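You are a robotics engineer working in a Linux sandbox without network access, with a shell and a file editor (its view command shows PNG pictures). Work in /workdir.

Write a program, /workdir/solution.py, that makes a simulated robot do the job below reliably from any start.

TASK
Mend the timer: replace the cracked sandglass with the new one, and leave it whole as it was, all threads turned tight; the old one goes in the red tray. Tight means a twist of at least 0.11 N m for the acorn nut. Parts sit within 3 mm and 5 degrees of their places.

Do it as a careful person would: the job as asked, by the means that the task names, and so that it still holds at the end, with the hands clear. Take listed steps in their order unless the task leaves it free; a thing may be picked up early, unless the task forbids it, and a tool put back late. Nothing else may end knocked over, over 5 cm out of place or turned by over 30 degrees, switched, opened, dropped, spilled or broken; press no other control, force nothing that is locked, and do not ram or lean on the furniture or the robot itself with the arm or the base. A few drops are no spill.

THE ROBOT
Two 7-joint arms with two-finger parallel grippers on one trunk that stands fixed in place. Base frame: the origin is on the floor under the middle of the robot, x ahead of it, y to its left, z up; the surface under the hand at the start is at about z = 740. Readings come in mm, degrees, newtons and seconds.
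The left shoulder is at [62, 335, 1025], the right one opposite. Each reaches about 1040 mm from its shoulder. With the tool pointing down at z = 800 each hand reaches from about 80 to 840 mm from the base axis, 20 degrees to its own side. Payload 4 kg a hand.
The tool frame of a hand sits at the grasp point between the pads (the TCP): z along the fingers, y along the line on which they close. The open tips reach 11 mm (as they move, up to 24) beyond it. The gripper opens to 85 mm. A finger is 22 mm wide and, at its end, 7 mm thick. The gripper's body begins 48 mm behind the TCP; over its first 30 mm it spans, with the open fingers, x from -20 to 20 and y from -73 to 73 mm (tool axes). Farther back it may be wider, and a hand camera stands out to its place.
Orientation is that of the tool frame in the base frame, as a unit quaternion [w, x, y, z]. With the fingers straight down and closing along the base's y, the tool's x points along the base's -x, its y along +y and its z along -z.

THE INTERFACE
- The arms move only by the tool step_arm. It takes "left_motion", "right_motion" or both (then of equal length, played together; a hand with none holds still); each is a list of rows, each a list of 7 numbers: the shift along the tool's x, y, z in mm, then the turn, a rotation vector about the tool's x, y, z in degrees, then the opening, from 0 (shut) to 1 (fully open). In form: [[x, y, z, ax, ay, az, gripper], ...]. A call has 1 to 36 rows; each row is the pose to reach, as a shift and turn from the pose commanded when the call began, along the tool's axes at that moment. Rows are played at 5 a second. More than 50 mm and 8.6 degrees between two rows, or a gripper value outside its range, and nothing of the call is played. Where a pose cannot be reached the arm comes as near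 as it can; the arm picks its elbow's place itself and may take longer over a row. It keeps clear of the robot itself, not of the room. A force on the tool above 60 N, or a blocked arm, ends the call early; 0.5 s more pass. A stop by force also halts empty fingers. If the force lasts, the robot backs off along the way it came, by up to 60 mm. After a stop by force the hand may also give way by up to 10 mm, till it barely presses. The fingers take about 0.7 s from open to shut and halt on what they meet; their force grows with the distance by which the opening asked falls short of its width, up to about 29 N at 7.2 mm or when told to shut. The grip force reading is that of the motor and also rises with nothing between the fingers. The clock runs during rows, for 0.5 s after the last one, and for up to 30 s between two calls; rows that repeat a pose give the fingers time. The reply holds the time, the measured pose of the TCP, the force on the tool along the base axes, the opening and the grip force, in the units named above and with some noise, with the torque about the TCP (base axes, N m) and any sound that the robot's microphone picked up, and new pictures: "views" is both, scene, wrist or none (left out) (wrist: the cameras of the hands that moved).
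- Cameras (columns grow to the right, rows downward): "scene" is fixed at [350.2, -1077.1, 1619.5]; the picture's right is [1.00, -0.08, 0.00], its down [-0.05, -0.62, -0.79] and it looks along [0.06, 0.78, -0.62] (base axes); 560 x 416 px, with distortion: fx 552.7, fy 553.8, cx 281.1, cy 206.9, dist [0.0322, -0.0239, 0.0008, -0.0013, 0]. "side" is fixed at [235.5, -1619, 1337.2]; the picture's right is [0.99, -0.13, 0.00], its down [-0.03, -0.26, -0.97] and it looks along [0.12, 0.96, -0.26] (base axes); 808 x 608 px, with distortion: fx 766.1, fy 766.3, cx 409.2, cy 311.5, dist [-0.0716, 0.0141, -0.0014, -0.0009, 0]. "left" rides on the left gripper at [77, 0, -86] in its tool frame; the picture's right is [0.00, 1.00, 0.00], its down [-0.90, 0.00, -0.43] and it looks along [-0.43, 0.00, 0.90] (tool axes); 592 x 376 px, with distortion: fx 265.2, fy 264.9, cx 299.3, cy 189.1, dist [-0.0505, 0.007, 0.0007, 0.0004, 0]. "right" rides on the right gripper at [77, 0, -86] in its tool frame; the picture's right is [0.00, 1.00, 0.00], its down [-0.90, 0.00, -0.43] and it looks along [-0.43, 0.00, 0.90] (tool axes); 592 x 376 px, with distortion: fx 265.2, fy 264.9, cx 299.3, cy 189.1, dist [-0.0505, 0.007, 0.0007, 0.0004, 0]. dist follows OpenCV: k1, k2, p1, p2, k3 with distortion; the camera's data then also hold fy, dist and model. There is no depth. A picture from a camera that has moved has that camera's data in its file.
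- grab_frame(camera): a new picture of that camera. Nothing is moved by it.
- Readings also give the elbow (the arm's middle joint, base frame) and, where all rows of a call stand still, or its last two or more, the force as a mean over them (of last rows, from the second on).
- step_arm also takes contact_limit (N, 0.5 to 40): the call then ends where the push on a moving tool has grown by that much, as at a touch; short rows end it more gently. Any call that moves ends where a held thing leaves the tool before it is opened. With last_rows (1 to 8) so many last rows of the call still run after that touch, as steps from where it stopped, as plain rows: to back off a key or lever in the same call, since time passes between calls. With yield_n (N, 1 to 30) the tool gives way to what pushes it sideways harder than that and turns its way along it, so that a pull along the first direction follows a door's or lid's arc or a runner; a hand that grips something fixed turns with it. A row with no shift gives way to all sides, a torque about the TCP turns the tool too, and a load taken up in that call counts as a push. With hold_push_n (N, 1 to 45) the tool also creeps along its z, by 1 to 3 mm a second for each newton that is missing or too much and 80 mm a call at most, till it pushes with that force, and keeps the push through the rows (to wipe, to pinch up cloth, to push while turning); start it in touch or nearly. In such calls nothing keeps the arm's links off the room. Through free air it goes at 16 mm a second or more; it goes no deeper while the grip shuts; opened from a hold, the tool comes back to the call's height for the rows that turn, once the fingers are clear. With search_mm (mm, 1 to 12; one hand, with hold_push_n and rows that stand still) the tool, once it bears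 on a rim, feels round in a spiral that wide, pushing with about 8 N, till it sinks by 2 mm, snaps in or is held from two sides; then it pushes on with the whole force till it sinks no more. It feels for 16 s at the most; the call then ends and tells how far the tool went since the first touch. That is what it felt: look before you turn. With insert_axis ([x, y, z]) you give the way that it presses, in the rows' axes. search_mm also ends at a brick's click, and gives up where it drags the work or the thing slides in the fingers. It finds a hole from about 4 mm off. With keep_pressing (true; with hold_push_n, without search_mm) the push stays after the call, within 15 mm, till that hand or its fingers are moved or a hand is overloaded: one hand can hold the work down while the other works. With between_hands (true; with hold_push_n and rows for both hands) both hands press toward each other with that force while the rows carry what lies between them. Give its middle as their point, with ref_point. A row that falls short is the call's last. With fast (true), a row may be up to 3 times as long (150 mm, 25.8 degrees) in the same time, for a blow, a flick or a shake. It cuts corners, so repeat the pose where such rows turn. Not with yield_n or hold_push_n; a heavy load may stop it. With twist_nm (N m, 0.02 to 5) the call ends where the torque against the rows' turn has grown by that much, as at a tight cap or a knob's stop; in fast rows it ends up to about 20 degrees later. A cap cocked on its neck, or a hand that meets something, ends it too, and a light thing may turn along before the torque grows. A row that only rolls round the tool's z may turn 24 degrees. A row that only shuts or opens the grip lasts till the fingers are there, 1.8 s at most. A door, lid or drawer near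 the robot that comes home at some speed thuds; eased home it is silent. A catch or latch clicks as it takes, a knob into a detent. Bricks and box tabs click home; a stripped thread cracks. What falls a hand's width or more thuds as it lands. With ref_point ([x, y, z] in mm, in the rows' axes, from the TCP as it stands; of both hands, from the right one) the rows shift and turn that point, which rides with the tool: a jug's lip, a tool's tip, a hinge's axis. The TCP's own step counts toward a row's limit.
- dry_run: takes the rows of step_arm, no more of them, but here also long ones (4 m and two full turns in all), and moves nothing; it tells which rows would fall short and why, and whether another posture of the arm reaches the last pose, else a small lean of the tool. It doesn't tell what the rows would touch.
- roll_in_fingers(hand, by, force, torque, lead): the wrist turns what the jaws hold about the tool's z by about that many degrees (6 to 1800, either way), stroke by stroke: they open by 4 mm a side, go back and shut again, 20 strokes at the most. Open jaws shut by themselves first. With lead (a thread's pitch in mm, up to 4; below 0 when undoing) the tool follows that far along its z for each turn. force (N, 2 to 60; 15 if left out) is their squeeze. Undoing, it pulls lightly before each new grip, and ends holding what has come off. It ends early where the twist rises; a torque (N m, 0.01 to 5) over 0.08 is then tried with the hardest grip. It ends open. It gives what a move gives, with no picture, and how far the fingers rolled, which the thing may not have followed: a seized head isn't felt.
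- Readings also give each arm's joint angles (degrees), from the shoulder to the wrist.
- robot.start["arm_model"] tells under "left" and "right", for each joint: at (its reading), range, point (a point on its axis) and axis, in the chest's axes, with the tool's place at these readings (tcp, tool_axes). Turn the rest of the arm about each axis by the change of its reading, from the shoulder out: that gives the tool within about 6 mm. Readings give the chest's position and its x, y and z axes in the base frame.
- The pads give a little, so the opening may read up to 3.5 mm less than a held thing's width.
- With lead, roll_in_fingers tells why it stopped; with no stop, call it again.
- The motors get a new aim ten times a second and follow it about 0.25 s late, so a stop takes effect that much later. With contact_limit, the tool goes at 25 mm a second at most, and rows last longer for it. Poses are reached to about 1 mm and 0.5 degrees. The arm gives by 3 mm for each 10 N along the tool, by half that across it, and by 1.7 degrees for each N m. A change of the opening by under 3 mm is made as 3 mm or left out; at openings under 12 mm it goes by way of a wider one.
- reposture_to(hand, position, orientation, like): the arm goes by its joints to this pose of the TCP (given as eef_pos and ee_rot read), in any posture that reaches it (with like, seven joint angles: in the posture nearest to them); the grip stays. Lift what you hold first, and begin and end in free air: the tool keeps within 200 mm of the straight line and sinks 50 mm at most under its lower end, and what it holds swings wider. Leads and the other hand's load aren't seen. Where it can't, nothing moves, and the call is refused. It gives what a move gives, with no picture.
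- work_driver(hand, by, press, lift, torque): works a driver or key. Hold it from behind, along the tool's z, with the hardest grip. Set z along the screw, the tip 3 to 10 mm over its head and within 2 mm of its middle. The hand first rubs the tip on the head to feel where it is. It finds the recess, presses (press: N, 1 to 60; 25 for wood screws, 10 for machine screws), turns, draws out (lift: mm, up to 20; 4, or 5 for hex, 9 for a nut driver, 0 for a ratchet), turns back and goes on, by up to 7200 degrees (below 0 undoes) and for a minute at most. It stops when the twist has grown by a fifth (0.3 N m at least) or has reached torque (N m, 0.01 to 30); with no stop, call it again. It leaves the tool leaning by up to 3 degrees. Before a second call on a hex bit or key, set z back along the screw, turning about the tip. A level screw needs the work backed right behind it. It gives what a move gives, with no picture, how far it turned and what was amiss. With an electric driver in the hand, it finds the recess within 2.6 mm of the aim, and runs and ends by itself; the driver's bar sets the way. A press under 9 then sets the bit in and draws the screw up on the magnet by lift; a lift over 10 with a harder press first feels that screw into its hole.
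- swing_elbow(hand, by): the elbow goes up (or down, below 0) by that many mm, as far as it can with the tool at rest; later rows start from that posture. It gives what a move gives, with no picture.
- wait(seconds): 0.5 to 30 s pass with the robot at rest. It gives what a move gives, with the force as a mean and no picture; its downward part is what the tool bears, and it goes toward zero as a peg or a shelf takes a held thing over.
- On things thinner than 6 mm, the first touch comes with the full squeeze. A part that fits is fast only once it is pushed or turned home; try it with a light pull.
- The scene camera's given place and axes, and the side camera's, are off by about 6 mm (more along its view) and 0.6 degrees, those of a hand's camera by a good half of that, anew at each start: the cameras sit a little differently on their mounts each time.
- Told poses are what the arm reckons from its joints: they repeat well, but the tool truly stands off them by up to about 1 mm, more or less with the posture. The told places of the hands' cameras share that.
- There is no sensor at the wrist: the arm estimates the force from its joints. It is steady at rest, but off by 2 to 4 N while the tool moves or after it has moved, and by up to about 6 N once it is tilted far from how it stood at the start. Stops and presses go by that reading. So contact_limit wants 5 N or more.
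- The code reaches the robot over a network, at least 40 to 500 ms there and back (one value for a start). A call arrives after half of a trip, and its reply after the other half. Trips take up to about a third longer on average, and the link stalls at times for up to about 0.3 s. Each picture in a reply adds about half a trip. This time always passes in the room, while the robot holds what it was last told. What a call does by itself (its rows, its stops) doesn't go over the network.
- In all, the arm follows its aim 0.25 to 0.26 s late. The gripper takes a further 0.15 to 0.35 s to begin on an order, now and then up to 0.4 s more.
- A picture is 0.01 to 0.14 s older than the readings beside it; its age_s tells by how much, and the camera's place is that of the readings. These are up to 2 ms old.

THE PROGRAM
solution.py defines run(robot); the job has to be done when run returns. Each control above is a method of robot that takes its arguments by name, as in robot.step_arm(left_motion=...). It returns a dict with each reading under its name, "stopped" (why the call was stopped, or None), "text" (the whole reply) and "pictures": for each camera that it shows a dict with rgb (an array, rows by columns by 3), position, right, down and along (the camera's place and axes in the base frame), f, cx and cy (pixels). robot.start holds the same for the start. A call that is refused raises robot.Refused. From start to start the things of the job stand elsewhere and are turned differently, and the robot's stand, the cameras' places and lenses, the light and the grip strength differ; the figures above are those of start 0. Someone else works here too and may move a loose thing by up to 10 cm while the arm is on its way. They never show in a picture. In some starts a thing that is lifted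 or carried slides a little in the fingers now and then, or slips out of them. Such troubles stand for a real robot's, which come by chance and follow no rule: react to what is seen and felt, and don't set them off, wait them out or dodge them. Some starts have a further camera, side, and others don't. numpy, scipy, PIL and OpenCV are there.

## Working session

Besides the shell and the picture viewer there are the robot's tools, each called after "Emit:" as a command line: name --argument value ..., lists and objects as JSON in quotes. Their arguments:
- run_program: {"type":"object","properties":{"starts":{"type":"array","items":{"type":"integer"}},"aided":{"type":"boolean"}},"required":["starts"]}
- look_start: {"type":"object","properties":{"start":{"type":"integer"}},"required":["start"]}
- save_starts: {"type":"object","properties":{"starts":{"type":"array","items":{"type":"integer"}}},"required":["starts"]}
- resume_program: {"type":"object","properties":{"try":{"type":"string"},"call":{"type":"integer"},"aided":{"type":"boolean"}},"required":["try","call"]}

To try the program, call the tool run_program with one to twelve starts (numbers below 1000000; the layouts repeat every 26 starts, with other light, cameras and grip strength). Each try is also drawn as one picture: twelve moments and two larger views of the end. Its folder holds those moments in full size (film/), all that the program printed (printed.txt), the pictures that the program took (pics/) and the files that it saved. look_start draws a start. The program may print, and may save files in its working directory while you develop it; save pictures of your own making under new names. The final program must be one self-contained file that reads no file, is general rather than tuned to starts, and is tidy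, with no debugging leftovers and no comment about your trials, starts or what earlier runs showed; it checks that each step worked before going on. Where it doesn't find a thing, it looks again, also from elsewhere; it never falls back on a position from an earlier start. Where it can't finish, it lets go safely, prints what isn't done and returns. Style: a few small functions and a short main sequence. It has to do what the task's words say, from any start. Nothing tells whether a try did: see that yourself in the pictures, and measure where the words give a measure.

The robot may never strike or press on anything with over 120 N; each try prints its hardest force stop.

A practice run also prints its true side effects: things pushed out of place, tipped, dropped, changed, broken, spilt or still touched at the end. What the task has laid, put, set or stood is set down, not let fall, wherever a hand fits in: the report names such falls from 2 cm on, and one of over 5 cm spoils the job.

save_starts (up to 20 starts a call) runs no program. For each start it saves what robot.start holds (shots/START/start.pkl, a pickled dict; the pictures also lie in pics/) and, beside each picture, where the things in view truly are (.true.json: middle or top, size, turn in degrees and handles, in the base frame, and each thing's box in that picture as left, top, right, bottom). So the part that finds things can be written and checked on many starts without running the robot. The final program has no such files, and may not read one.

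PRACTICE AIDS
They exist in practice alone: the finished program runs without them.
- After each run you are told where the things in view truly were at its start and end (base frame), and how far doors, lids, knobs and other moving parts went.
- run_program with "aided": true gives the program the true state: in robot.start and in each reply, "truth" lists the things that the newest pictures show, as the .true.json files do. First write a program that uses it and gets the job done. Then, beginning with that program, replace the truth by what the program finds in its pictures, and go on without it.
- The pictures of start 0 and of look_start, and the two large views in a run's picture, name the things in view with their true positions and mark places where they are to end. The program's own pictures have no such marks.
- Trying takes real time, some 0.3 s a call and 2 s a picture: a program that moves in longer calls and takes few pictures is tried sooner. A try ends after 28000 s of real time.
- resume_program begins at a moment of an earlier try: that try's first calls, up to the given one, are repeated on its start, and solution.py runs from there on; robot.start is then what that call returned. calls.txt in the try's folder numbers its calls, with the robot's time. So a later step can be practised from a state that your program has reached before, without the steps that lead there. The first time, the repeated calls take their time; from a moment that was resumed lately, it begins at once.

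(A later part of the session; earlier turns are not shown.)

```bash
cd /workdir; cat dev/main.py
```

```text
"""Mend the sand timer with the left hand, guided by its wrist camera.

Lengths are in mm and angles in degrees. A pose is [x, y, z, roll, pitch, yaw] in the base frame.
"""
import cv2
import numpy as np
from scipy.spatial.transform import Rotation

TABLE = 740.0
SHOULDER = np.array([60.0, 330.0])
REACH = 635.0    # farthest from the shoulder that the timer can stand to be worked on
CLEAR = 965.0    # height at which the hand passes over the timer
STROKE = 288.0   # one turn of the wrist on a nut
THREAD = 6.0     # how far a nut rises till it is free; the pitch is 1 mm
NUT_HEIGHT, PLATE_HEIGHT, GLASS_HEIGHT = 168.5, 148.0, 44.0  # of their origins in the whole timer
LOOKOUTS = [(400, -110, 0), (470, 110, 90), (420, 370, 45)]
GOOD = 0.35      # least match of a shape that counts as seen
CELL = 4
GRID = np.dstack(np.meshgrid(np.arange(200, 800, CELL), np.arange(-420, 700, CELL))).astype(float)
FELT = np.array([0.76, 1.0, 0.79])
COLOURS = {'wood': (22, 16, 0.12), 'brass': (46, 18, 0.35), 'cork': (36, 12, 0.3),  # hue, spread, saturation
           'red': (0, 12, 0.4), 'blue': (222, 25, 0.15), 'felt': (135, 45, 0.1)}


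class Trouble(Exception):
    """A step did not work."""


# Geometry

def unit(angle):
    return np.stack([np.cos(np.radians(angle)), np.sin(np.radians(angle))], -1)


def heading(vector):
    return np.degrees(np.arctan2(vector[1], vector[0]))


def bearing(point):
    """Direction from the shoulder. The wrist turns from about 25 to 335 degrees beyond it."""
    return heading(point[:2] - SHOULDER)


def wrap(angle, low=-180, period=360):
    return (angle - low) % period + low


def distance(a, b):
    return np.linalg.norm(a[..., :2] - b[:2], axis=-1)


def turn_of(pose):
    return Rotation.from_euler('xyz', pose[3:], degrees=True)


def place(pose, points):
    return turn_of(pose).apply(points) + pose[:3]


def pointing_down(yaw_and_lean):
    return Rotation.from_euler('ZY', np.multiply(yaw_and_lean, [1, -1]) + [0, 180], degrees=True)


# Shapes: lists of convex parts, each a material and its corner points

def lathe(stuff, rings, at=(0, 0, 0), sides=60):
    circle = unit(np.arange(sides) * 360 / sides)
    return stuff, np.vstack([np.c_[r * circle, np.full(sides, z)] for r, z in rings]) + at


def on_post(k, z):
    return np.r_[50 * unit(90 + 120 * k), z]


def nut_shape():
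    dome = [(9.25 * c, 2.5 + 9 * s) for c, s in unit(np.arange(0, 90, 12))]
    return [lathe('brass', [(10.5, -10.5), (10.5, 2.5)]), lathe('brass', dome)]


def plate_shape():
    return [lathe('wood', [(62.5, 0), (64, 1.5), (64, 8.5), (62.5, 10)], sides=120),
            lathe(None, [(14, 10), (14, 33), (10, 37)]),
            *(lathe('hole', [(3.4, 10.1)], on_post(k, 0)) for k in range(3))]


def glass_shape(filling):
    bulb = [(20, -19), (24.5, -12), (25.75, -4), (25.6, 4), (22.4, 12), (18.2, 20), (13, 28), (3, 39)]
    return [lathe('cork', [(20, -26), (20, -19.3)]), lathe(filling, [(r - 0.75, z) for r, z in bulb]),
            lathe(None, [(r, 78 - z) for r, z in bulb]), lathe('cork', [(20, 97.3), (20, 104)])]


def tray_shape():
    return [('red', np.array([(x, y, z) for x in (-90, 90) for y in (-60, 60) for z in (0, 30)], float))]


class Thing:
    """A loose thing: how it looks, how it is gripped, and where it was last seen."""

    def __init__(self, name, parts, colour, radius, rest=0, grasp=0, width=0, period=0, rolls=False, home=None):
        self.name, self.parts, self.colour, self.radius = name, parts, colour, radius
        self.rest = TABLE + rest                # height of its origin when it stands on the table
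        self.grasp, self.width = grasp, width   # where on its axis it is gripped, and how wide it is there
        self.period, self.rolls = period, rolls  # the turn after which it looks the same; whether it may lie
        self.home = home                        # its point on the timer, while it is on it
        self.pose = None

    def shape(self):
        return self.parts

    def lies(self):
        return turn_of(self.pose).apply([0, 0, 1])[2] < 0.7

    def grasp_point(self):
        return place(self.pose, [0, 0, 78 if self.lies() else self.grasp])

    def cue_height(self):
        return self.rest + 5

    def slack(self, pose):
        """How far each number of its pose may be off when it is at rest."""
        return np.array([4, 4, 4 if self.radius > 15 else 0.2, 0, 0, 5 if self.period or pose[3] > 45 else 0])

    def play(self):
        """How far it may shift in the fingers. A nut is too small to show more than its sliding down."""
        return np.array([2, 2, 3, 2, 2, 2 if self.period else 0] if self.radius > 15 else [0, 0, 3, 0, 0, 0])

    def postures(self):
        yaw = 0 if self.pose is None else self.pose[5]
        standing = [(0, yaw + turn) for turn in np.arange(-self.period / 2, self.period / 2 + 1, 10)]
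        return standing + [(90, turn) for turn in range(0, 360, 15) if self.rolls]


class Timer(Thing):
    """The frame, with the parts that are on it."""

    def __init__(self, plate, nuts, glasses):
        base = lathe('wood', [(65.9, 0), (65.9, 8), (63, 18)], sides=120)
        super().__init__('timer', [base], 'wood', 64, grasp=186, width=27.5, period=120)
        self.plate, self.nuts, self.glasses = plate, nuts, glasses

    def shape(self):
        if self.plate.home is None:
            pieces = [(4.3, 24, 70), (4.3, 70, 110), (4.3, 110, 144), (7, 144, 149), (3, 149, 165)]
            mounted = [(None, points + glass.home) for glass in self.glasses if glass.home is not None
                       for _, points in glass.parts]
        else:
            pieces = [(3, 158, 165)]
            mounted = [(stuff, points + part.home) for part in (self.plate, *self.nuts) if part.home is not None
                       for stuff, points in part.parts if stuff != 'hole']
        posts = [lathe('brass', [(r, low), (r, high)], on_post(k, 0)) for r, low, high in pieces for k in range(3)]
        return self.parts + posts + mounted

    def cue_height(self):
        return TABLE + (14 if self.plate.home is None else 156)

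    def slack(self, pose):
        return np.array([4, 4, 0.4 if self.plate.home is None else 1, 0, 0, 5])

    def pose_at(self, point):
        return np.r_[place(self.pose, point), self.pose[3:]]


# Seeing

class View:
    """A picture of the wrist camera, with the pixels that the gripper hides."""
    mount = np.zeros(6)  # how the camera truly sits, against what the robot tells
    gain = np.ones(3)

    def __init__(self, picture, tcp, turn, opening):
        self.picture = picture
        self.rgb = (picture['rgb'] * View.gain).astype(np.float32)
        self.hidden = np.zeros(self.rgb.shape[:2], np.uint8)
        tip, y = 24 - 13 * (opening / 85) ** 2.5, opening / 2
        for link in ([(11, y, y + 8, tip), (11, y, y + 8, tip - 38)],
                     [(7, y, y + 13, tip - 17), (14, y, y + 16, tip - 42)],
                     [(14, y - 2, y + 16, tip - 42), (18, y / 2, 55, tip - 75)]):
            corners = np.array([(s * x, w, z) for x, *ys, z in link for w in ys for s in (1, -1)])
            for side in (1, -1):
                self.hide(tcp + turn.apply(corners * [1, side, 1]))

    def hide(self, points):
        cv2.fillConvexPoly(self.hidden, cv2.convexHull(self.project(points).astype(np.int32)), 1)

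    def project(self, points, mount=None):
        pic, mount = self.picture, View.mount if mount is None else mount
        told = (points - pic['position']) @ np.array([pic['right'], pic['down'], pic['along']]).T
        true = (told - mount[:3]) @ Rotation.from_rotvec(mount[3:], degrees=True).as_matrix()
        x, y = np.clip(np.moveaxis(true[..., :2] / np.maximum(true[..., 2:], 1), -1, 0), -2, 2)
        k1, k2, p1, p2, k3 = pic['dist']
        r2 = x * x + y * y
        scale = 1 + k1 * r2 + k2 * r2 ** 2 + k3 * r2 ** 3
        return np.stack([pic['f'] * (x * scale + 2 * p1 * x * y + p2 * (r2 + 2 * x * x)) + pic['cx'],
                         pic['fy'] * (y * scale + 2 * p2 * x * y + p1 * (r2 + 2 * y * y)) + pic['cy']], -1)


def white_balance(rgb):
    pixels = rgb.reshape(-1, 3) + 1.0
    green = (2 * pixels[:, 1] - pixels[:, 0] - pixels[:, 2]) / (pixels.sum(1) + 60)
    felt = np.median(pixels[green > np.quantile(green, 0.8)], axis=0)
    return FELT * felt[1] / felt


def sample(image, uv, outside=0, how=cv2.INTER_LINEAR):
    return cv2.remap(image, uv.astype(np.float32), None, how, borderValue=outside)


def outline(view, parts, pose, mount):
    """Points on the visible outline of a shape, with their pixels, outward normals and materials."""
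    parts = sorted(parts, key=lambda part: place(pose, part[1])[:, 2].max())
    label, rows = np.zeros_like(view.hidden), []
    for number, (_, points) in enumerate(parts, 1):
        uv = view.project(place(pose, points), mount).astype(np.float32)
        hull = cv2.convexHull(uv, returnPoints=False)[:, 0]
        cv2.fillConvexPoly(label, (uv[hull] * 16).astype(np.int32), number, shift=4)
        loop = np.c_[points, uv][np.r_[hull, hull[0]]]
        way = np.r_[0, np.cumsum(np.hypot(*np.diff(loop[:, 3:], axis=0).T))]
        stops = np.linspace(0, way[-1], int(np.clip(way[-1] / 2, 12, 150)), endpoint=False)
        loop = np.stack([np.interp(stops, way, column) for column in loop.T], 1)
        along = np.roll(loop[:, 3:], -1, 0) - np.roll(loop[:, 3:], 1, 0)
        rows.append(np.c_[loop, unit(heading(along.T) - 90), np.full(len(loop), number)])
    label[view.hidden > 0] = 255
    points, uv, normal, number = np.split(np.vstack(rows), [3, 5, 7], axis=1)
    across = sample(label, uv[:, None] + normal[:, None] * [[-2], [0], [2], [3.5]], 255, cv2.INTER_NEAREST)
    stuffs = np.array([''] + [stuff or '' for stuff, _ in parts] + [''] * 255)
    stuff = stuffs[number[:, 0].astype(int)]
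    keep = (across.max(1) <= number[:, 0]) & (stuffs[across[:, 2]] != stuff) & (stuff != '')
    return points[keep], uv[keep], normal[keep], stuff[keep]


def nearest_edges(view, uv, normal, span):
    """The pixel and strength of the best colour edge across each outline point."""
    steps = np.arange(-span - 1, span + 1.1, 0.5)
    line = uv[:, None] + steps[:, None] * normal[:, None]
    rgb = sum(sample(view.rgb, line + k * normal[:, None, ::-1] * [1, -1]) for k in (-1, 0, 1)) / 3
    colour = rgb @ [[1, 0, 0.12], [-1, 1, 0.12], [0, -1, 0.12]] / (rgb.mean((1, 2), keepdims=True) + 20)
    change, steps = np.linalg.norm(colour[:, 4:] - colour[:, :-4], axis=2), steps[2:-2]
    best = np.clip((change * np.exp(-0.5 * (steps / span) ** 2)).argmax(1), 2, len(steps) - 3)
    before, peak, after = (change[np.arange(len(uv)), best + k] for k in (-2, 0, 2))
    sharp = (peak > before) & (peak > after)
    offset = steps[best] + np.where(sharp, 0.5 * (after - before) / (2 * peak - before - after + 1e-9), 0)
    return uv + offset[:, None] * normal, np.minimum(sharp * peak / 0.15, 1)


def fit(views, parts, pose, slack, spans=(10, 6, 3, 3), calibrate=False):
    """Move a shape's outline onto the edges in the views. Gives the pose and how well it matches, 0 to 1."""
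    first, x = np.r_[pose, View.mount], np.zeros(12)
    scale = np.r_[slack, calibrate * np.array([4, 4, 4, 0.5, 0.5, 0.5])]
    for span in spans:
        lines = [(view, *outline(view, parts, *np.split(first + scale * x, 2))) for view in views]
        lines = [(view, points, normal, stuff, *nearest_edges(view, uv, normal, span))
                 for view, points, uv, normal, stuff in lines if len(uv)]
        if sum(len(line[1]) for line in lines) < 15:
            return pose, 0.0
        stuff, strength = (np.concatenate([line[k] for line in lines]) for k in (3, 5))

        def misses(x):
            trial, mount = np.split(first + scale * x, 2)
            return np.concatenate([((view.project(place(trial, points), mount) - edge) * normal).sum(1)
                                   for view, points, normal, _, edge, _ in lines])

        miss = misses(x)
        slope = np.stack([100 * (misses(x + e / 100) - miss) if e @ scale else 0 * miss for e in np.eye(12)], 1)
        for _ in range(4):
            weighted = slope.T * strength / (1 + (5 * miss / span) ** 2)
            x = x - np.linalg.solve(weighted @ slope + 2 * np.eye(12), weighted @ miss + 2 * x)
            miss = misses(x)
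    pose, View.mount = np.split(first + scale * x, 2)
    hit = strength * (abs(miss) < 1.2)
    return pose, min(hit[stuff == s].sum() / ((stuff == s).sum() + 2) for s in set(stuff) if (stuff == s).sum() > 4)


def colour_map(views, colour, z):
    """For each cell of the grid at that height, the share of the views that show it in that colour."""
    hue, spread, saturation = COLOURS[colour]
    votes, seen = 0, 0
    for view in views:
        hsv = cv2.cvtColor(view.rgb, cv2.COLOR_RGB2HSV)
        match = (abs(wrap(hsv[..., 0] - hue)) < spread) & (hsv[..., 1] > saturation)
        free = (view.hidden == 0).astype(np.float32)
        uv = view.project(np.dstack([GRID, np.full(GRID.shape[:2], z)]))
        votes, seen = votes + sample(free * match, uv), seen + sample(free, uv)
    return votes / np.maximum(seen, 1)


def find(views, thing, others):
    """Try the thing's shape on the patches of its colour. Gives its pose, or None."""
    share, size = colour_map(views, thing.colour, thing.cue_height()), thing.radius / CELL
    score = cv2.GaussianBlur(share, (0, 0), 0.6 * size) - cv2.GaussianBlur(share, (0, 0), 1.2 * size)
    for other in others:
        score[distance(GRID, other.pose) < 0.8 * other.radius] = 0
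    for _ in range(5):
        if score.max() < 0.04:
            return None
        spot = GRID.reshape(-1, 2)[score.argmax()]
        score[distance(GRID, spot) < thing.radius] = 0
        guesses = [np.r_[spot, thing.rest, roll, 0, yaw] for roll, yaw in thing.postures()]
        fits = [fit(views, thing.shape(), guess, 2 * thing.slack(guess), (12, 8, 4)) for guess in guesses]
        pose = max(fits, key=lambda result: result[1])[0]
        pose, match = fit(views, thing.shape(), pose, thing.slack(pose), (4, 3))
        if match > GOOD:
            return pose


# Moving

class Hand:
    """The left hand and its load. Its yaw is the way its camera faces; a lean below 0 lifts the camera."""

    def __init__(self, robot):
        self.robot, self.asked, self.load = robot, 85.0, None
        self.read(robot.start)

    def read(self, reply):
        self.pos, self.width = np.array(reply['left_eef_pos'], float), float(reply['left_opening'])
        self.turn = Rotation.from_quat(np.roll(reply['left_ee_rot'], -1))
        _, y, z = self.turn.as_matrix().T
        self.yaw = wrap(heading(y) - 90, bearing(self.pos) - reply['left_joint angles'][6])
        self.lean = heading([-z[2], z[:2] @ unit(self.yaw)])
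        if self.load:
            angles = (self.turn * self.load_turn).as_euler('xyz', degrees=True)
            self.load.pose = np.r_[self.pos + self.turn.apply(self.load_offset), angles]
        return reply['stopped']
< truncated lines 325-391 >
... thing.home = thing, None
        self.load_offset, self.load_turn = back.apply(thing.pose[:3] - self.pos), back * turn_of(thing.pose)

    def release(self):
        self.load = None
        self.jaws(self.width + 18)
        self.rise()

    def look(self, play=None):
        """Take a picture, check in it how the load sits, and mask the load."""
        view = View(self.robot.grab_frame(camera='left')['pictures']['left'], self.pos, self.turn, self.width)
        if self.load:
            pose, match = fit([view], self.load.shape(), self.load.pose, self.load.play() if play is None else play)
            if match > GOOD:
                self.load.pose = pose
                self.hold(self.load)
            for _, points in self.load.shape():
                view.hide(place(self.load.pose, points))
        return view


def park_right_hand(robot):
    turn = Rotation.from_quat(np.roll(robot.start['right_ee_rot'], -1))
    shift = turn.inv().apply(np.array([330, -480, 1130]) - robot.start['right_eef_pos'])
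    count = int(np.linalg.norm(shift) / 35) + 1
    robot.step_arm(right_motion=[[*map(float, shift * (k + 1) / count), 0, 0, 0, 1] for k in range(count)])


# Handling things

class Bench:
    """The things on the table, and the ways to find, take and place them."""

    def __init__(self, robot):
        self.hand, self.views, self.shift = Hand(robot), [], np.zeros(2)
        self.nuts = [Thing('acorn nut', nut_shape(), 'brass', 10.5, 10.5, 15, 20.6, home=on_post(k, NUT_HEIGHT))
                     for k in range(3)]
        self.plate = Thing('top plate', plate_shape(), 'wood', 64, 4, 38, 27.5, 120, home=np.r_[0, 0, PLATE_HEIGHT])
        self.old = Thing('old sandglass', glass_shape(None), 'cork', 24, 26, 92, 51, home=np.r_[0, 0, GLASS_HEIGHT])
        self.new = Thing('new sandglass', glass_shape('blue'), 'blue', 24, 26, 92, 51, rolls=True)
        self.tray = Thing('tray', tray_shape(), 'red', 55, period=180)
        self.timer = Timer(self.plate, self.nuts, [self.old, self.new])

    def others(self, thing):
        """What else is known to stand on the table."""
        things = [self.timer, self.tray, self.plate, self.old, self.new, *self.nuts]
        return [t for t in things if t not in (thing, self.hand.load) and t.home is None and t.pose is not None]

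    def survey(self):
        self.hand.rise()
        self.views = []
        for x, y, yaw in LOOKOUTS:
            self.hand.go(np.array([x, y]), 1130, yaw)
            self.views.append(self.hand.look())

    def spot(self, thing, firm=False):
        """Find a thing: where it was, else anywhere in the picture, else from the lookouts."""
        if thing.home is not None:
            view = self.spot(self.timer)
            thing.pose = self.timer.pose_at(thing.home)
            return view
        view = self.hand.look()
        pose, match = fit([view], thing.shape(), thing.pose, thing.slack(thing.pose) * (0.03 if firm else 1))
        if match > GOOD:
            thing.pose = pose
        elif not firm and not self.search(thing, [view]):
            self.survey()
            if not self.search(thing, self.views):
                raise Trouble(f'the {thing.name} is nowhere to be seen')
        return view

    def search(self, thing, views):
        pose = find(views, thing, self.others(thing))
        if pose is not None:
            thing.pose = pose
        return pose is not None

    def visit(self, thing, yaw, lean=None, aside=0):
        """Go over or beside a thing, till it is seen where it was expected. yaw is a function of the thing."""
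        for _ in range(4):
            if thing.home is not None:
                thing.pose = self.timer.pose_at(thing.home)
            expected, side = thing.grasp_point(), unit(yaw(thing) + 90)
            stand = expected[:2] + aside * side * (-1 if side @ unit(bearing(expected)) > 0 else 1)
            self.hand.travel(stand, yaw(thing), lean)
            self.spot(thing)
            if distance(thing.grasp_point(), expected) < 12 and distance(self.hand.pos, stand) < 30:
                return
        raise Trouble(f'the hand does not get to the {thing.name}')

    def take(self, thing, yaw, lean=0):
        hand = self.hand
        hand.asked = thing.width + 20
        self.visit(thing, yaw, lean)
        if hand.pos[2] > thing.grasp_point()[2] + 70:
            hand.go(thing.grasp_point(), thing.grasp_point()[2] + 50, yaw(thing))
            self.spot(thing)
        point = thing.grasp_point()
        if distance(point, hand.pos) > 15:
            raise Trouble(f'the {thing.name} has moved')
        hand.go(point, point[2] + 38, yaw(thing))
        hand.go(point, point[2], step=5, contact_limit=10)
        hand.grip(thing.width)
        hand.hold(thing)
        hand.look(None if thing.radius > 15 else [2, 2, 0, 0, 0, 0])

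    def free_spot(self, thing, near):
        """A place on bare felt, with room for the thing and the hand."""
        felt = cv2.medianBlur(np.uint8(colour_map(self.views, 'felt', TABLE) > 0.3), 3)
        room = CELL * cv2.distanceTransform(felt, cv2.DIST_L2, 5) - thing.radius - 25
        for other in self.others(thing):
            keep_off = 125 if other.grasp > 50 or thing.grasp > 50 else thing.radius + 30
            room = np.minimum(room, distance(GRID, other.pose) - other.radius - keep_off)
        room[(abs(distance(GRID, SHOULDER) - 460) > 140) | (GRID[..., 0] > 620)] = -1
        if room.max() <= 0:
            raise Trouble(f'there is no room for the {thing.name}')
        worth = np.where(room > 0, np.minimum(room, 50) - 0.25 * distance(GRID, near), -np.inf)
        return GRID.reshape(-1, 2)[worth.argmax()]

    def put_down(self, xy, floor=0):
        hand, thing = self.hand, self.hand.load
        goal = np.r_[xy[:2], thing.rest + floor]
        hand.bring(goal, 40)
        hand.look()
        hand.bring(goal, 14, step=10)
        for _ in range(2):
            touched = hand.bring(goal, -5, step=1.5, contact_limit=8 if thing is self.timer else 6)
            if thing.pose[2] < goal[2] + 3 or not touched:
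                return hand.release()
        raise Trouble(f'something is under the {thing.name}')

    def park(self):
        xy = self.free_spot(self.hand.load, self.timer.pose)
        self.hand.travel(xy, bearing(xy) + 180)
        self.put_down(xy)

    def seat(self, point, yaw, depth, tolerance):
        """Lower the load onto a point of the timer, into which it sinks by depth. The fingers stay shut."""
        hand, timer = self.hand, self.timer
        for nudge in (0, 0), (1, 0), (-1, 0), (0, 1), (0, -1):
            self.visit(timer, yaw, aside=120)
            hand.travel(place(timer.pose, point), yaw(timer))
            for above in depth + 14, depth + 4, depth + 3:
                goal = timer.pose_at(point) + np.r_[1.2 * hand.turn.apply([*nudge, 0]), 0, 0, 0]
                hand.bring(goal, above, step=20)
                if above > depth + 3:
                    self.spot(timer, firm=True)
            hand.bring(goal, -3, step=1, contact_limit=6)
            self.spot(timer, firm=True)
            if hand.load.pose[2] < place(timer.pose, point)[2] + tolerance:
                hand.load.home, hand.load = point, None
                return
        raise Trouble(f'the {hand.load.name} does not go into its place')

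    def let_go(self):
        """Set down what the hand carries, and get the hand clear."""
        if self.hand.load and self.hand.load is not self.timer:
            self.survey()
            self.park()
        self.hand.release()


def facing(offset, period=120, middle=180):
    """A choice of the hand's yaw: at an offset to a thing's own, and near the middle of the wrist's range."""
    return lambda thing: wrap(thing.pose[5] + offset, bearing(thing.pose) + middle - period / 2, period)


def wrist_at(angle):
    return lambda thing: bearing(thing.pose) + angle


# The steps

def find_parts(bench):
    bench.survey()
    for thing in bench.timer, bench.tray, bench.new:
        if not bench.search(thing, bench.views):
            raise Trouble(f'the {thing.name} is nowhere to be seen')


def calibrate_camera(bench):
    """Learn how the camera sits from four views of the timer."""
    hand, timer, views, poses = bench.hand, bench.timer, [], []
    View.mount = np.zeros(6)
    bench.visit(timer, wrist_at(45), 0)
    middle, way = timer.pose[:2], bearing(timer.pose)
    for wrist, inward, sideways in (45, 20, 0), (135, 20, 50), (225, 40, 0), (315, 20, -50):
        hand.travel(middle - inward * unit(way) + sideways * unit(way + 90), way + wrist)
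        views.append(bench.spot(timer))
        poses.append(timer.pose)
    guess = np.r_[np.mean(poses, axis=0)[:2], TABLE, timer.pose[3:]]
    timer.pose, match = fit(views, timer.shape(), guess, [5, 5, 0, 0, 0, 5], (16, 12, 8, 5, 3, 3), calibrate=True)
    if match < GOOD:
        raise Trouble('the views of the timer do not agree')


def stand_new_glass(bench):
    """Stand it on its sand end if it lies."""
    if bench.new.lies():
        bench.take(bench.new, facing(90, 360))
        xy = bench.free_spot(bench.new, np.array([515, 450]))
        bench.hand.travel(xy, 90)
        bench.hand.bring(np.r_[xy, bench.new.rest], 60)
        bench.put_down(xy)


def shift_timer(bench, shift):
    """Carry the whole timer a little way by its knob."""
    bench.take(bench.timer, facing(30, 60))
    goal = bench.timer.pose[:2] + shift
    bench.hand.go(z=bench.hand.pos[2] + 14, step=4)
    bench.put_down(goal)
    bench.shift = bench.shift + shift


def draw_timer_near(bench):
    excess = distance(bench.timer.pose, SHOULDER) - REACH
    if excess > 8:
        shift_timer(bench, -excess * unit(bearing(bench.timer.pose)))


def return_timer(bench):
    if bench.shift.any():
        shift_timer(bench, -bench.shift)


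def rise_of(nut):
    return nut.home[2] - NUT_HEIGHT


def reach_nut(bench, nut, wrist):
    """Bring the open fingers round a nut on its stud, and measure how high it sits."""
    hand = bench.hand
    hand.asked = 40
    bench.visit(nut, wrist_at(wrist), 0)
    hand.go(nut.pose, nut.grasp_point()[2] + 22)
    view = bench.spot(nut)
    pose, match = fit([view], nut.parts, nut.pose, [0, 0, 3, 0, 0, 0])
    if match < GOOD or distance(nut.pose, hand.pos) > 8:
        raise Trouble('the nut is not on its stud')
    nut.home = nut.home + [0, 0, pose[2] - nut.pose[2]]
    nut.pose = pose
    hand.asked = 33
    hand.go(nut.pose, nut.grasp_point()[2], step=8)


def centre_on(bench, nut):
    """The light timer is dragged along unless the wrist turns about the nut's own axis."""
    bench.spot(nut)
    if distance(nut.pose, bench.hand.pos) > 6:
        raise Trouble('the nut is not between the fingers')
    for _ in range(2):
        if np.linalg.norm(nut.grasp_point() - bench.hand.pos) > 0.5:
            bench.hand.go(nut.pose, nut.grasp_point()[2], lean=0)


def stroke(hand, nut, angle):
    hand.grip(nut.width)
    hand.roll(angle, lead=1)
    nut.home = nut.home - [0, 0, angle / 360]


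def wind_back(hand, angle):
    hand.asked = 33
    hand.jaws(33)
    hand.roll(-angle)


def unscrew(bench, nut):
    hand = bench.hand
    if nut.home is None:
        return
    reach_nut(bench, nut, 180 - STROKE / 2)
    strokes = int(np.ceil((THREAD + 0.35 - max(rise_of(nut) - 0.5, 0)) * 360 / STROKE))
    for left in reversed(range(max(strokes, 1))):
        centre_on(bench, nut)
        stroke(hand, nut, -STROKE)
        if left:
            wind_back(hand, -STROKE)
    low = hand.pos[2]
    nut.pose = np.r_[hand.pos - [0, 0, nut.grasp], 0, 0, 0]
    if hand.go(z=low + 8, step=2, contact_limit=6):
        hand.go(z=low)
        raise Trouble('the nut is still on its thread')
    nut.pose = np.r_[hand.pos - [0, 0, nut.grasp], 0, 0, 0]
    hand.hold(nut)
    bench.park()


def remove_plate(bench):
    if bench.plate.home is not None:
        bench.take(bench.plate, facing(30))
        bench.hand.go(z=bench.hand.pos[2] + 22, step=3)
        bench.park()


def discard_old_glass(bench):
    """The hand leans outward, so that it also reaches a far tray."""
    bench.take(bench.old, facing(90), lean=-25)
    bench.hand.go(z=bench.hand.pos[2] + 10, step=2)
    bench.visit(bench.tray, wrist_at(180))
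    bench.put_down(bench.tray.pose, floor=4)


def insert_new_glass(bench):
    bench.visit(bench.new, wrist_at(180), 0)
    stand_new_glass(bench)
    bench.take(bench.new, wrist_at(180))
    bench.seat(np.r_[0, 0, GLASS_HEIGHT], facing(90), depth=6, tolerance=2.5)
    bench.hand.release()


def replace_plate(bench):
    bench.take(bench.plate, facing(30))
    offset = bench.hand.yaw - bench.plate.pose[5]
    bench.seat(np.r_[0, 0, PLATE_HEIGHT], facing(offset), depth=18, tolerance=2)
    bench.hand.release()


def screw_on(bench, nut):
    hand = bench.hand
    if nut.home is None:
        bench.take(nut, wrist_at(180))
        point = on_post(bench.nuts.index(nut), NUT_HEIGHT + THREAD)
        bench.seat(point, lambda timer: bearing(place(timer.pose, point)) + 180 + STROKE / 2, depth=2, tolerance=1.2)
        stroke(hand, nut, STROKE)
        wind_back(hand, STROKE)
    else:
        reach_nut(bench, nut, 180 + STROKE / 2)
        nut.home = nut.home - [0, 0, 0.5]
    while rise_of(nut) > STROKE / 360 + 0.3:
        centre_on(bench, nut)
        stroke(hand, nut, STROKE)
        wind_back(hand, STROKE)
    centre_on(bench, nut)
    stopped = hand.read(hand.robot.roll_in_fingers(hand='left', by=720, force=30, torque=0.2, lead=1))
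    hand.release()
    nut.home[2] = NUT_HEIGHT
    if 'torque asked' not in (stopped or ''):
        raise Trouble('the nut has not come tight')
    view = bench.spot(nut)
    if fit([view], nut.parts, nut.pose, [0, 0, 3, 0, 0, 0])[0][2] > nut.pose[2] + 1.5:
        raise Trouble('the nut is not down on the plate')


def attempt(bench, step, *arguments):
    """Do a step, letting go and starting over after a trouble. Tells whether it worked."""
    for _ in range(4):
        try:
            step(bench, *arguments)
            return True
        except (Trouble, bench.hand.robot.Refused) as trouble:
            print(f'{step.__name__}: {trouble}')
        try:
            bench.let_go()
        except (Trouble, bench.hand.robot.Refused) as trouble:
            print(f'letting go: {trouble}')
    return False


def run(robot):
    View.gain = white_balance(robot.start['pictures']['left']['rgb'])
    bench = Bench(robot)
    park_right_hand(robot)
    steps = [(find_parts,), (calibrate_camera,), (stand_new_glass,), (draw_timer_near,),
             *((unscrew, nut) for nut in bench.nuts), (remove_plate,), (discard_old_glass,), (insert_new_glass,),
             (replace_plate,), *((screw_on, nut) for nut in bench.nuts), (return_timer,)]
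    for done, step in enumerate(steps):
        if not attempt(bench, *step):
            print('Not done:', ', '.join(name.__name__.replace('_', ' ') for name, *_ in steps[done:]))
            return
    print('The timer is mended.')
```

```bash
cd /workdir; cat dev/tail.py dev/build.sh dev/vt.py; ls runs | tail -30
```

```text
# ---- practice wrapper
import pickle, time, traceback, builtins
np.set_printoptions(precision=1, suppress=True, linewidth=250)
_log, _T0, _S = open('log.txt', 'w'), time.time(), dict(n=0, clock=0, truth=[], step='')
def _say(*a): builtins.print(f'{_S["clock"]:.0f}', *a, file=_log, flush=True)
def print(*a): _say('!!', *a); builtins.print(*a)
_NAMES = {'timer': ('sand timer frame', 83), 'acorn nut': ('acorn nut', .5), 'top plate': ('timer top plate', 16.5), 'old sandglass': ('cracked sandglass', 39), 'new sandglass': ('new sandglass', 39), 'tray': ('red tray', 15)}
def _err(thing):
    name, dz = _NAMES[thing.name]; c = place(thing.pose, [0, 0, dz]); ts = [t for t in _S['truth'] if t['name'] == name and 'centre' in t]
    if not ts: return ''
    t = min(ts, key=lambda t: np.linalg.norm(c - t['centre']))
    return f"err {c - t['centre']} tilt {t['tilt']}" + (f" dyaw {wrap(thing.pose[5] - t['yaw'], -60, 120):.1f}" if thing.period == 120 else '')
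class _Robot:
    def __init__(s, r): s._r, s.start, s.Refused = r, r.start, r.Refused
    def __getattr__(s, k):
        def call(**kw):
            r = getattr(s._r, k)(**kw); _S['clock'] = r.get('clock', _S['clock']); _S['truth'] = r.get('truth', _S['truth']); _S['reply'] = r
            if k != 'grab_frame' and r.get('stopped'): _say('   stop', r['left_eef_pos'], r['left_force'], r['stopped'][:110], r.get('fingers rolled', ''))
            return r
        return call
_fit = fit
def fit(views, parts, pose, slack, *a, **k):
    r = _fit(views, parts, pose, slack, *a, **k); _S['match'] = r[1]
    if k.get('calibrate'): _say('mount', (View.mount * [1, 1, 1, 10, 10, 10]), f'{r[1]:.2f}')
    if list(slack) == [0, 0, 3, 0, 0, 0]: _say(f'   zfit {r[0][2] - pose[2]:.2f} m {r[1]:.2f}')
    return r
_look = Hand.look
def _l(s, *a):
    v = _look(s, *a); _S['n'] += 1
    if _S['n'] == 1: _say(list(_S['reply']))
    pickle.dump(dict(pic=v.picture, p=s.pos, R=s.turn.as_matrix(), opening=s.width, truth=_S['truth'], mount=View.mount, load=s.load and (s.load.name, s.load.pose), homes=[t.home for t in (_S['b'].plate, _S['b'].old, _S['b'].new, *_S['b'].nuts)]), open(f'{_S["n"]:03d}_{_S["step"]}.pkl', 'wb'))
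    if s.load: _say(f' #{_S["n"]} held', s.load.name, s.load_offset, s.load.pose[2:5], f'm {_S["match"]:.2f}', _err(s.load))
    return v
Hand.look = _l
_spot = Bench.spot
def _s(b, thing, firm=False):
    v = _spot(b, thing, firm)
    if thing.home is None: _say(f' #{_S["n"]} spot', thing.name, thing.pose[[0, 1, 2, 5]], f'm {_S["match"]:.2f}', _err(thing), 'hand', b.hand.pos, f'{b.hand.yaw - bearing(b.hand.pos):.0f} {b.hand.lean:.0f}')
    return v
Bench.spot = _s
_search = Bench.search
def _se(b, thing, views):
    ok = _search(b, thing, views); _say(' search', thing.name, len(views), ok, *([thing.pose, f'm {_S["match"]:.2f}', _err(thing)] if ok else [])); return ok
Bench.search = _se
_go = Hand.go
def _g(s, xy=None, z=None, yaw=None, lean=None, **k):
    r = _go(s, xy, z, yaw, lean, **k)
    if not r and ((xy is not None and distance(s.pos, np.array(xy)) > 4) or (z is not None and abs(z - s.pos[2]) > 6) or (yaw is not None and abs(yaw - s.yaw) > 3)):
        _say('   SHORT', None if xy is None else np.array(xy[:2]), z, yaw, lean, 'at', s.pos, f'{s.yaw:.0f} {s.lean:.0f}', _S['reply']['left_joint angles'])
    return r
Hand.go = _g
_attempt = attempt
class _Stop(Exception): pass
def attempt(bench, step, *a):
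    if step.__name__ == _UNTIL: raise _Stop
    _S['b'], _S['step'] = bench, step.__name__; _say('==', step.__name__, round(time.time() - _T0)); return _attempt(bench, step, *a)
_run = run
def run(robot):
    try: _run(_Robot(robot))
    except _Stop: pass
    except Exception: _say(traceback.format_exc()); builtins.print('CRASH', traceback.format_exc()[-300:])
#!/bin/bash
cd /workdir; cat dev/main.py dev/tail.py > solution.py; echo "_UNTIL = '$1'" >> solution.py; python3 -m pyflakes dev/main.py 2>/dev/null; python3 -c "import ast;ast.parse(open('solution.py').read())"
import sys, glob, pickle, time, json, numpy as np, cv2
sys.path.insert(0, '/workdir/dev')
import main as V
from scipy.spatial.transform import Rotation as Rot
np.set_printoptions(precision=2, suppress=True, linewidth=200)
def ld(f): return pickle.load(open(f, 'rb'))
def view(f):
    d = ld(f); v = V.View(d['pic'], d['p'], Rot.from_matrix(d['R']), float(d.get('opening', 85))); v.truth = d.get('truth', []); v.f = f; v.tcp = d['p']; v.axes = d['R']; v.d = d; return v
def tr(v, name, near=None):
    c = [t for t in (v.truth if hasattr(v, 'truth') else v) if t['name'] == name and 'centre' in t]
    if not c: return None
    t = c[0] if near is None else min(c, key=lambda t: np.linalg.norm(np.array(t['centre'][:2]) - near[:2]))
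    return np.array([*t['centre'], t['tilt'], 0, t['yaw']], float)
def frame(v):
    t = tr(v, 'sand timer frame')
    if t is None: return None
    t[2] = 740; t[3] = 0; return t
def draw(v, parts, pose, sc=2, span=3, box=None):
    im = np.clip(255 * (v.rgb[..., ::-1] / 255) ** 0.75, 0, 255).astype(np.uint8)
    im = cv2.resize(im, None, fx=sc, fy=sc, interpolation=cv2.INTER_CUBIC)
    cs, _ = cv2.findContours(cv2.resize(v.hidden, None, fx=sc, fy=sc), cv2.RETR_LIST, cv2.CHAIN_APPROX_SIMPLE); cv2.drawContours(im, cs, -1, (255, 0, 255))
    if pose is not None:
        P, uv, n, part = V.outline(v, parts, pose, V.View.mount)
        if len(uv):
            e, w = V.nearest_edges(v, uv, n, span)
            for p, q, s in zip(uv, e, w):
                a = tuple(int(c) for c in (p + .5) * sc); b = tuple(int(c) for c in (q + .5) * sc)
                cv2.line(im, a, b, (0, 0, 255)); cv2.circle(im, a, 1 if sc > 1 else 0, (255, 255, 0) if np.linalg.norm(p - q) < 1.2 and s > .5 else (0, 0, 255), -1)
    if box is not None: x, y, w, h = [int(k * sc) for k in box]; im = im[y:y + h, x:x + w]
    return im
def show(ims, cols):
    ims = list(ims)
    while len(ims) % cols: ims.append(ims[0] * 0)
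    cv2.imwrite('/tmp/m.png', np.vstack([np.hstack(ims[i:i + cols]) for i in range(0, len(ims), cols)]))
def gain(run):
    V.View.gain = V.white_balance(cv2.imread(run + '/pics/000_left.png')[..., ::-1]); V.View.mount = np.zeros(6)
def calib(run, verbose=False):
    gain(run)
    fs = sorted(glob.glob(run + '/*_cal.pkl')) or sorted(glob.glob(run + '/c[0-3].pkl'))
    if not fs: return None, None
    vs = [view(f) for f in fs]; F = frame(vs[0])
    pose, q = V.fit(vs, V.Timer().shape(), F, [5, 5, 0, 0, 0, 5], (16, 12, 8, 5, 3, 3), True)
    if verbose: print(run, 'mount', V.View.mount, 'err', pose - F, 'q %.2f' % q)
    return vs, pose
008_start21
008_start24
008_start3
008_start4
008_start9
009_start16
009_start18
009_start21
009_start24
009_start3
009_start4
009_start9
010_start12
010_start18
010_start21
010_start3
010_start4
010_start9
011_start26
011_start30
011_start31
011_start32
011_start33
011_start35
011_start39
011_start41
011_start42
011_start44
011_start47
011_start50
```

```bash
cd /workdir; sed -n 300,400p dev/main.py
```

```text
        pose, match = fit(views, thing.shape(), pose, thing.slack(pose), (4, 3))
        if match > GOOD:
            return pose


# Moving

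class Hand:
    """The left hand and its load. Its yaw is the way its camera faces; a lean below 0 lifts the camera."""

    def __init__(self, robot):
        self.robot, self.asked, self.load = robot, 85.0, None
        self.read(robot.start)

    def read(self, reply):
        self.pos, self.width = np.array(reply['left_eef_pos'], float), float(reply['left_opening'])
        self.turn = Rotation.from_quat(np.roll(reply['left_ee_rot'], -1))
        _, y, z = self.turn.as_matrix().T
        self.yaw = wrap(heading(y) - 90, bearing(self.pos) - reply['left_joint angles'][6])
        self.lean = heading([-z[2], z[:2] @ unit(self.yaw)])
        if self.load:
            angles = (self.turn * self.load_turn).as_euler('xyz', degrees=True)
            self.load.pose = np.r_[self.pos + self.turn.apply(self.load_offset), angles]
        return reply['stopped']

    def play(self, rows, **limits):
        rows = [[*map(float, row), self.asked / 85] for row in rows]
        stopped = self.read(self.robot.step_arm(left_motion=rows, **limits))
        if self.load and (self.width < self.load.width / 2 or 'left the tool' in (stopped or '')):
            lost, self.load = self.load, None
            raise Trouble(f'the {lost.name} slipped out of the fingers')
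        if stopped and not limits:
            raise Trouble(stopped)
        return stopped

    def go(self, xy=None, z=None, yaw=None, lean=None, step=35, **limits):
        """Move in a straight line. Tells whether a touch ended the move."""
        start = np.r_[self.pos, self.yaw, self.lean]
        end = np.r_[start[:2] if xy is None else xy[:2],
                    [old if new is None else new for old, new in zip(start[2:], (z, yaw, lean))]]
        count = max(1, np.linalg.norm((end - start)[:3]) / step, np.linalg.norm((end - start)[3:]) / 7.5)
        way = [*np.linspace(start, end, int(np.ceil(count)) + 1)[1:], end]
        for leg in np.array_split(way, int(np.ceil(len(way) / 36))):
            back = self.turn.inv()
            rows = np.c_[back.apply(leg[:, :3] - self.pos), (back * pointing_down(leg[:, 3:])).as_rotvec(degrees=True)]
            if np.linalg.norm(rows[0, :3]) > 50 or np.linalg.norm(rows[0, 3:]) > 8.5:
                raise Trouble('the arm does not get there')
            if self.play(rows, **limits):
                return True
        return False

    def rise(self):
        """Go up till the hand and its load clear the timer."""
        level = CLEAR
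        if self.load:
            lowest = min(place(self.load.pose, points)[:, 2].min() for _, points in self.load.parts)
            level = max(level, self.pos[2] + 918 - lowest)
        if self.pos[2] < level - 3:
            self.go(z=level, step=20)
        return level

    def travel(self, xy, yaw, lean=None):
        level = self.rise()
        self.go(xy, level, yaw, lean)

    def bring(self, goal, above=0, **how):
        """Bring the load, upright, to a pose or some way above it."""
        up = turn_of(self.load.pose).apply([0, 0, 1])
        lean = self.lean + heading([up[2], up[:2] @ unit(self.yaw)])
        yaw = self.yaw + (wrap(goal[5] - self.load.pose[5], -60, 120) if self.load.period and len(goal) > 3 else 0)
        tcp = goal[:3] + [0, 0, above] - pointing_down([yaw, lean]).apply(self.load_offset)
        return self.go(tcp, tcp[2], yaw, lean, **how)

    def jaws(self, opening):
        self.asked = min(opening, 85)
        self.play([[0] * 6])

    def roll(self, angle, lead=0):
        """Turn about the fingers' axis, clockwise from above, sinking by lead for each turn."""
        angles = np.linspace(0, angle, int(np.ceil(abs(angle) / 24)) + 1)
        self.play([[0, 0, lead * a / 360, 0, 0, a] for a in angles])

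    def grip(self, width):
        self.jaws(0)
        if abs(self.width - width) > 3.5:
            raise Trouble('the fingers did not close on the part')

    def hold(self, thing):
        """Note how the thing sits in the fingers."""
        back = self.turn.inv()
        self.load, thing.home = thing, None
        self.load_offset, self.load_turn = back.apply(thing.pose[:3] - self.pos), back * turn_of(thing.pose)

    def release(self):
        self.load = None
        self.jaws(self.width + 18)
        self.rise()

    def look(self, play=None):
        """Take a picture, check in it how the load sits, and mask the load."""
        view = View(self.robot.grab_frame(camera='left')['pictures']['left'], self.pos, self.turn, self.width)
```

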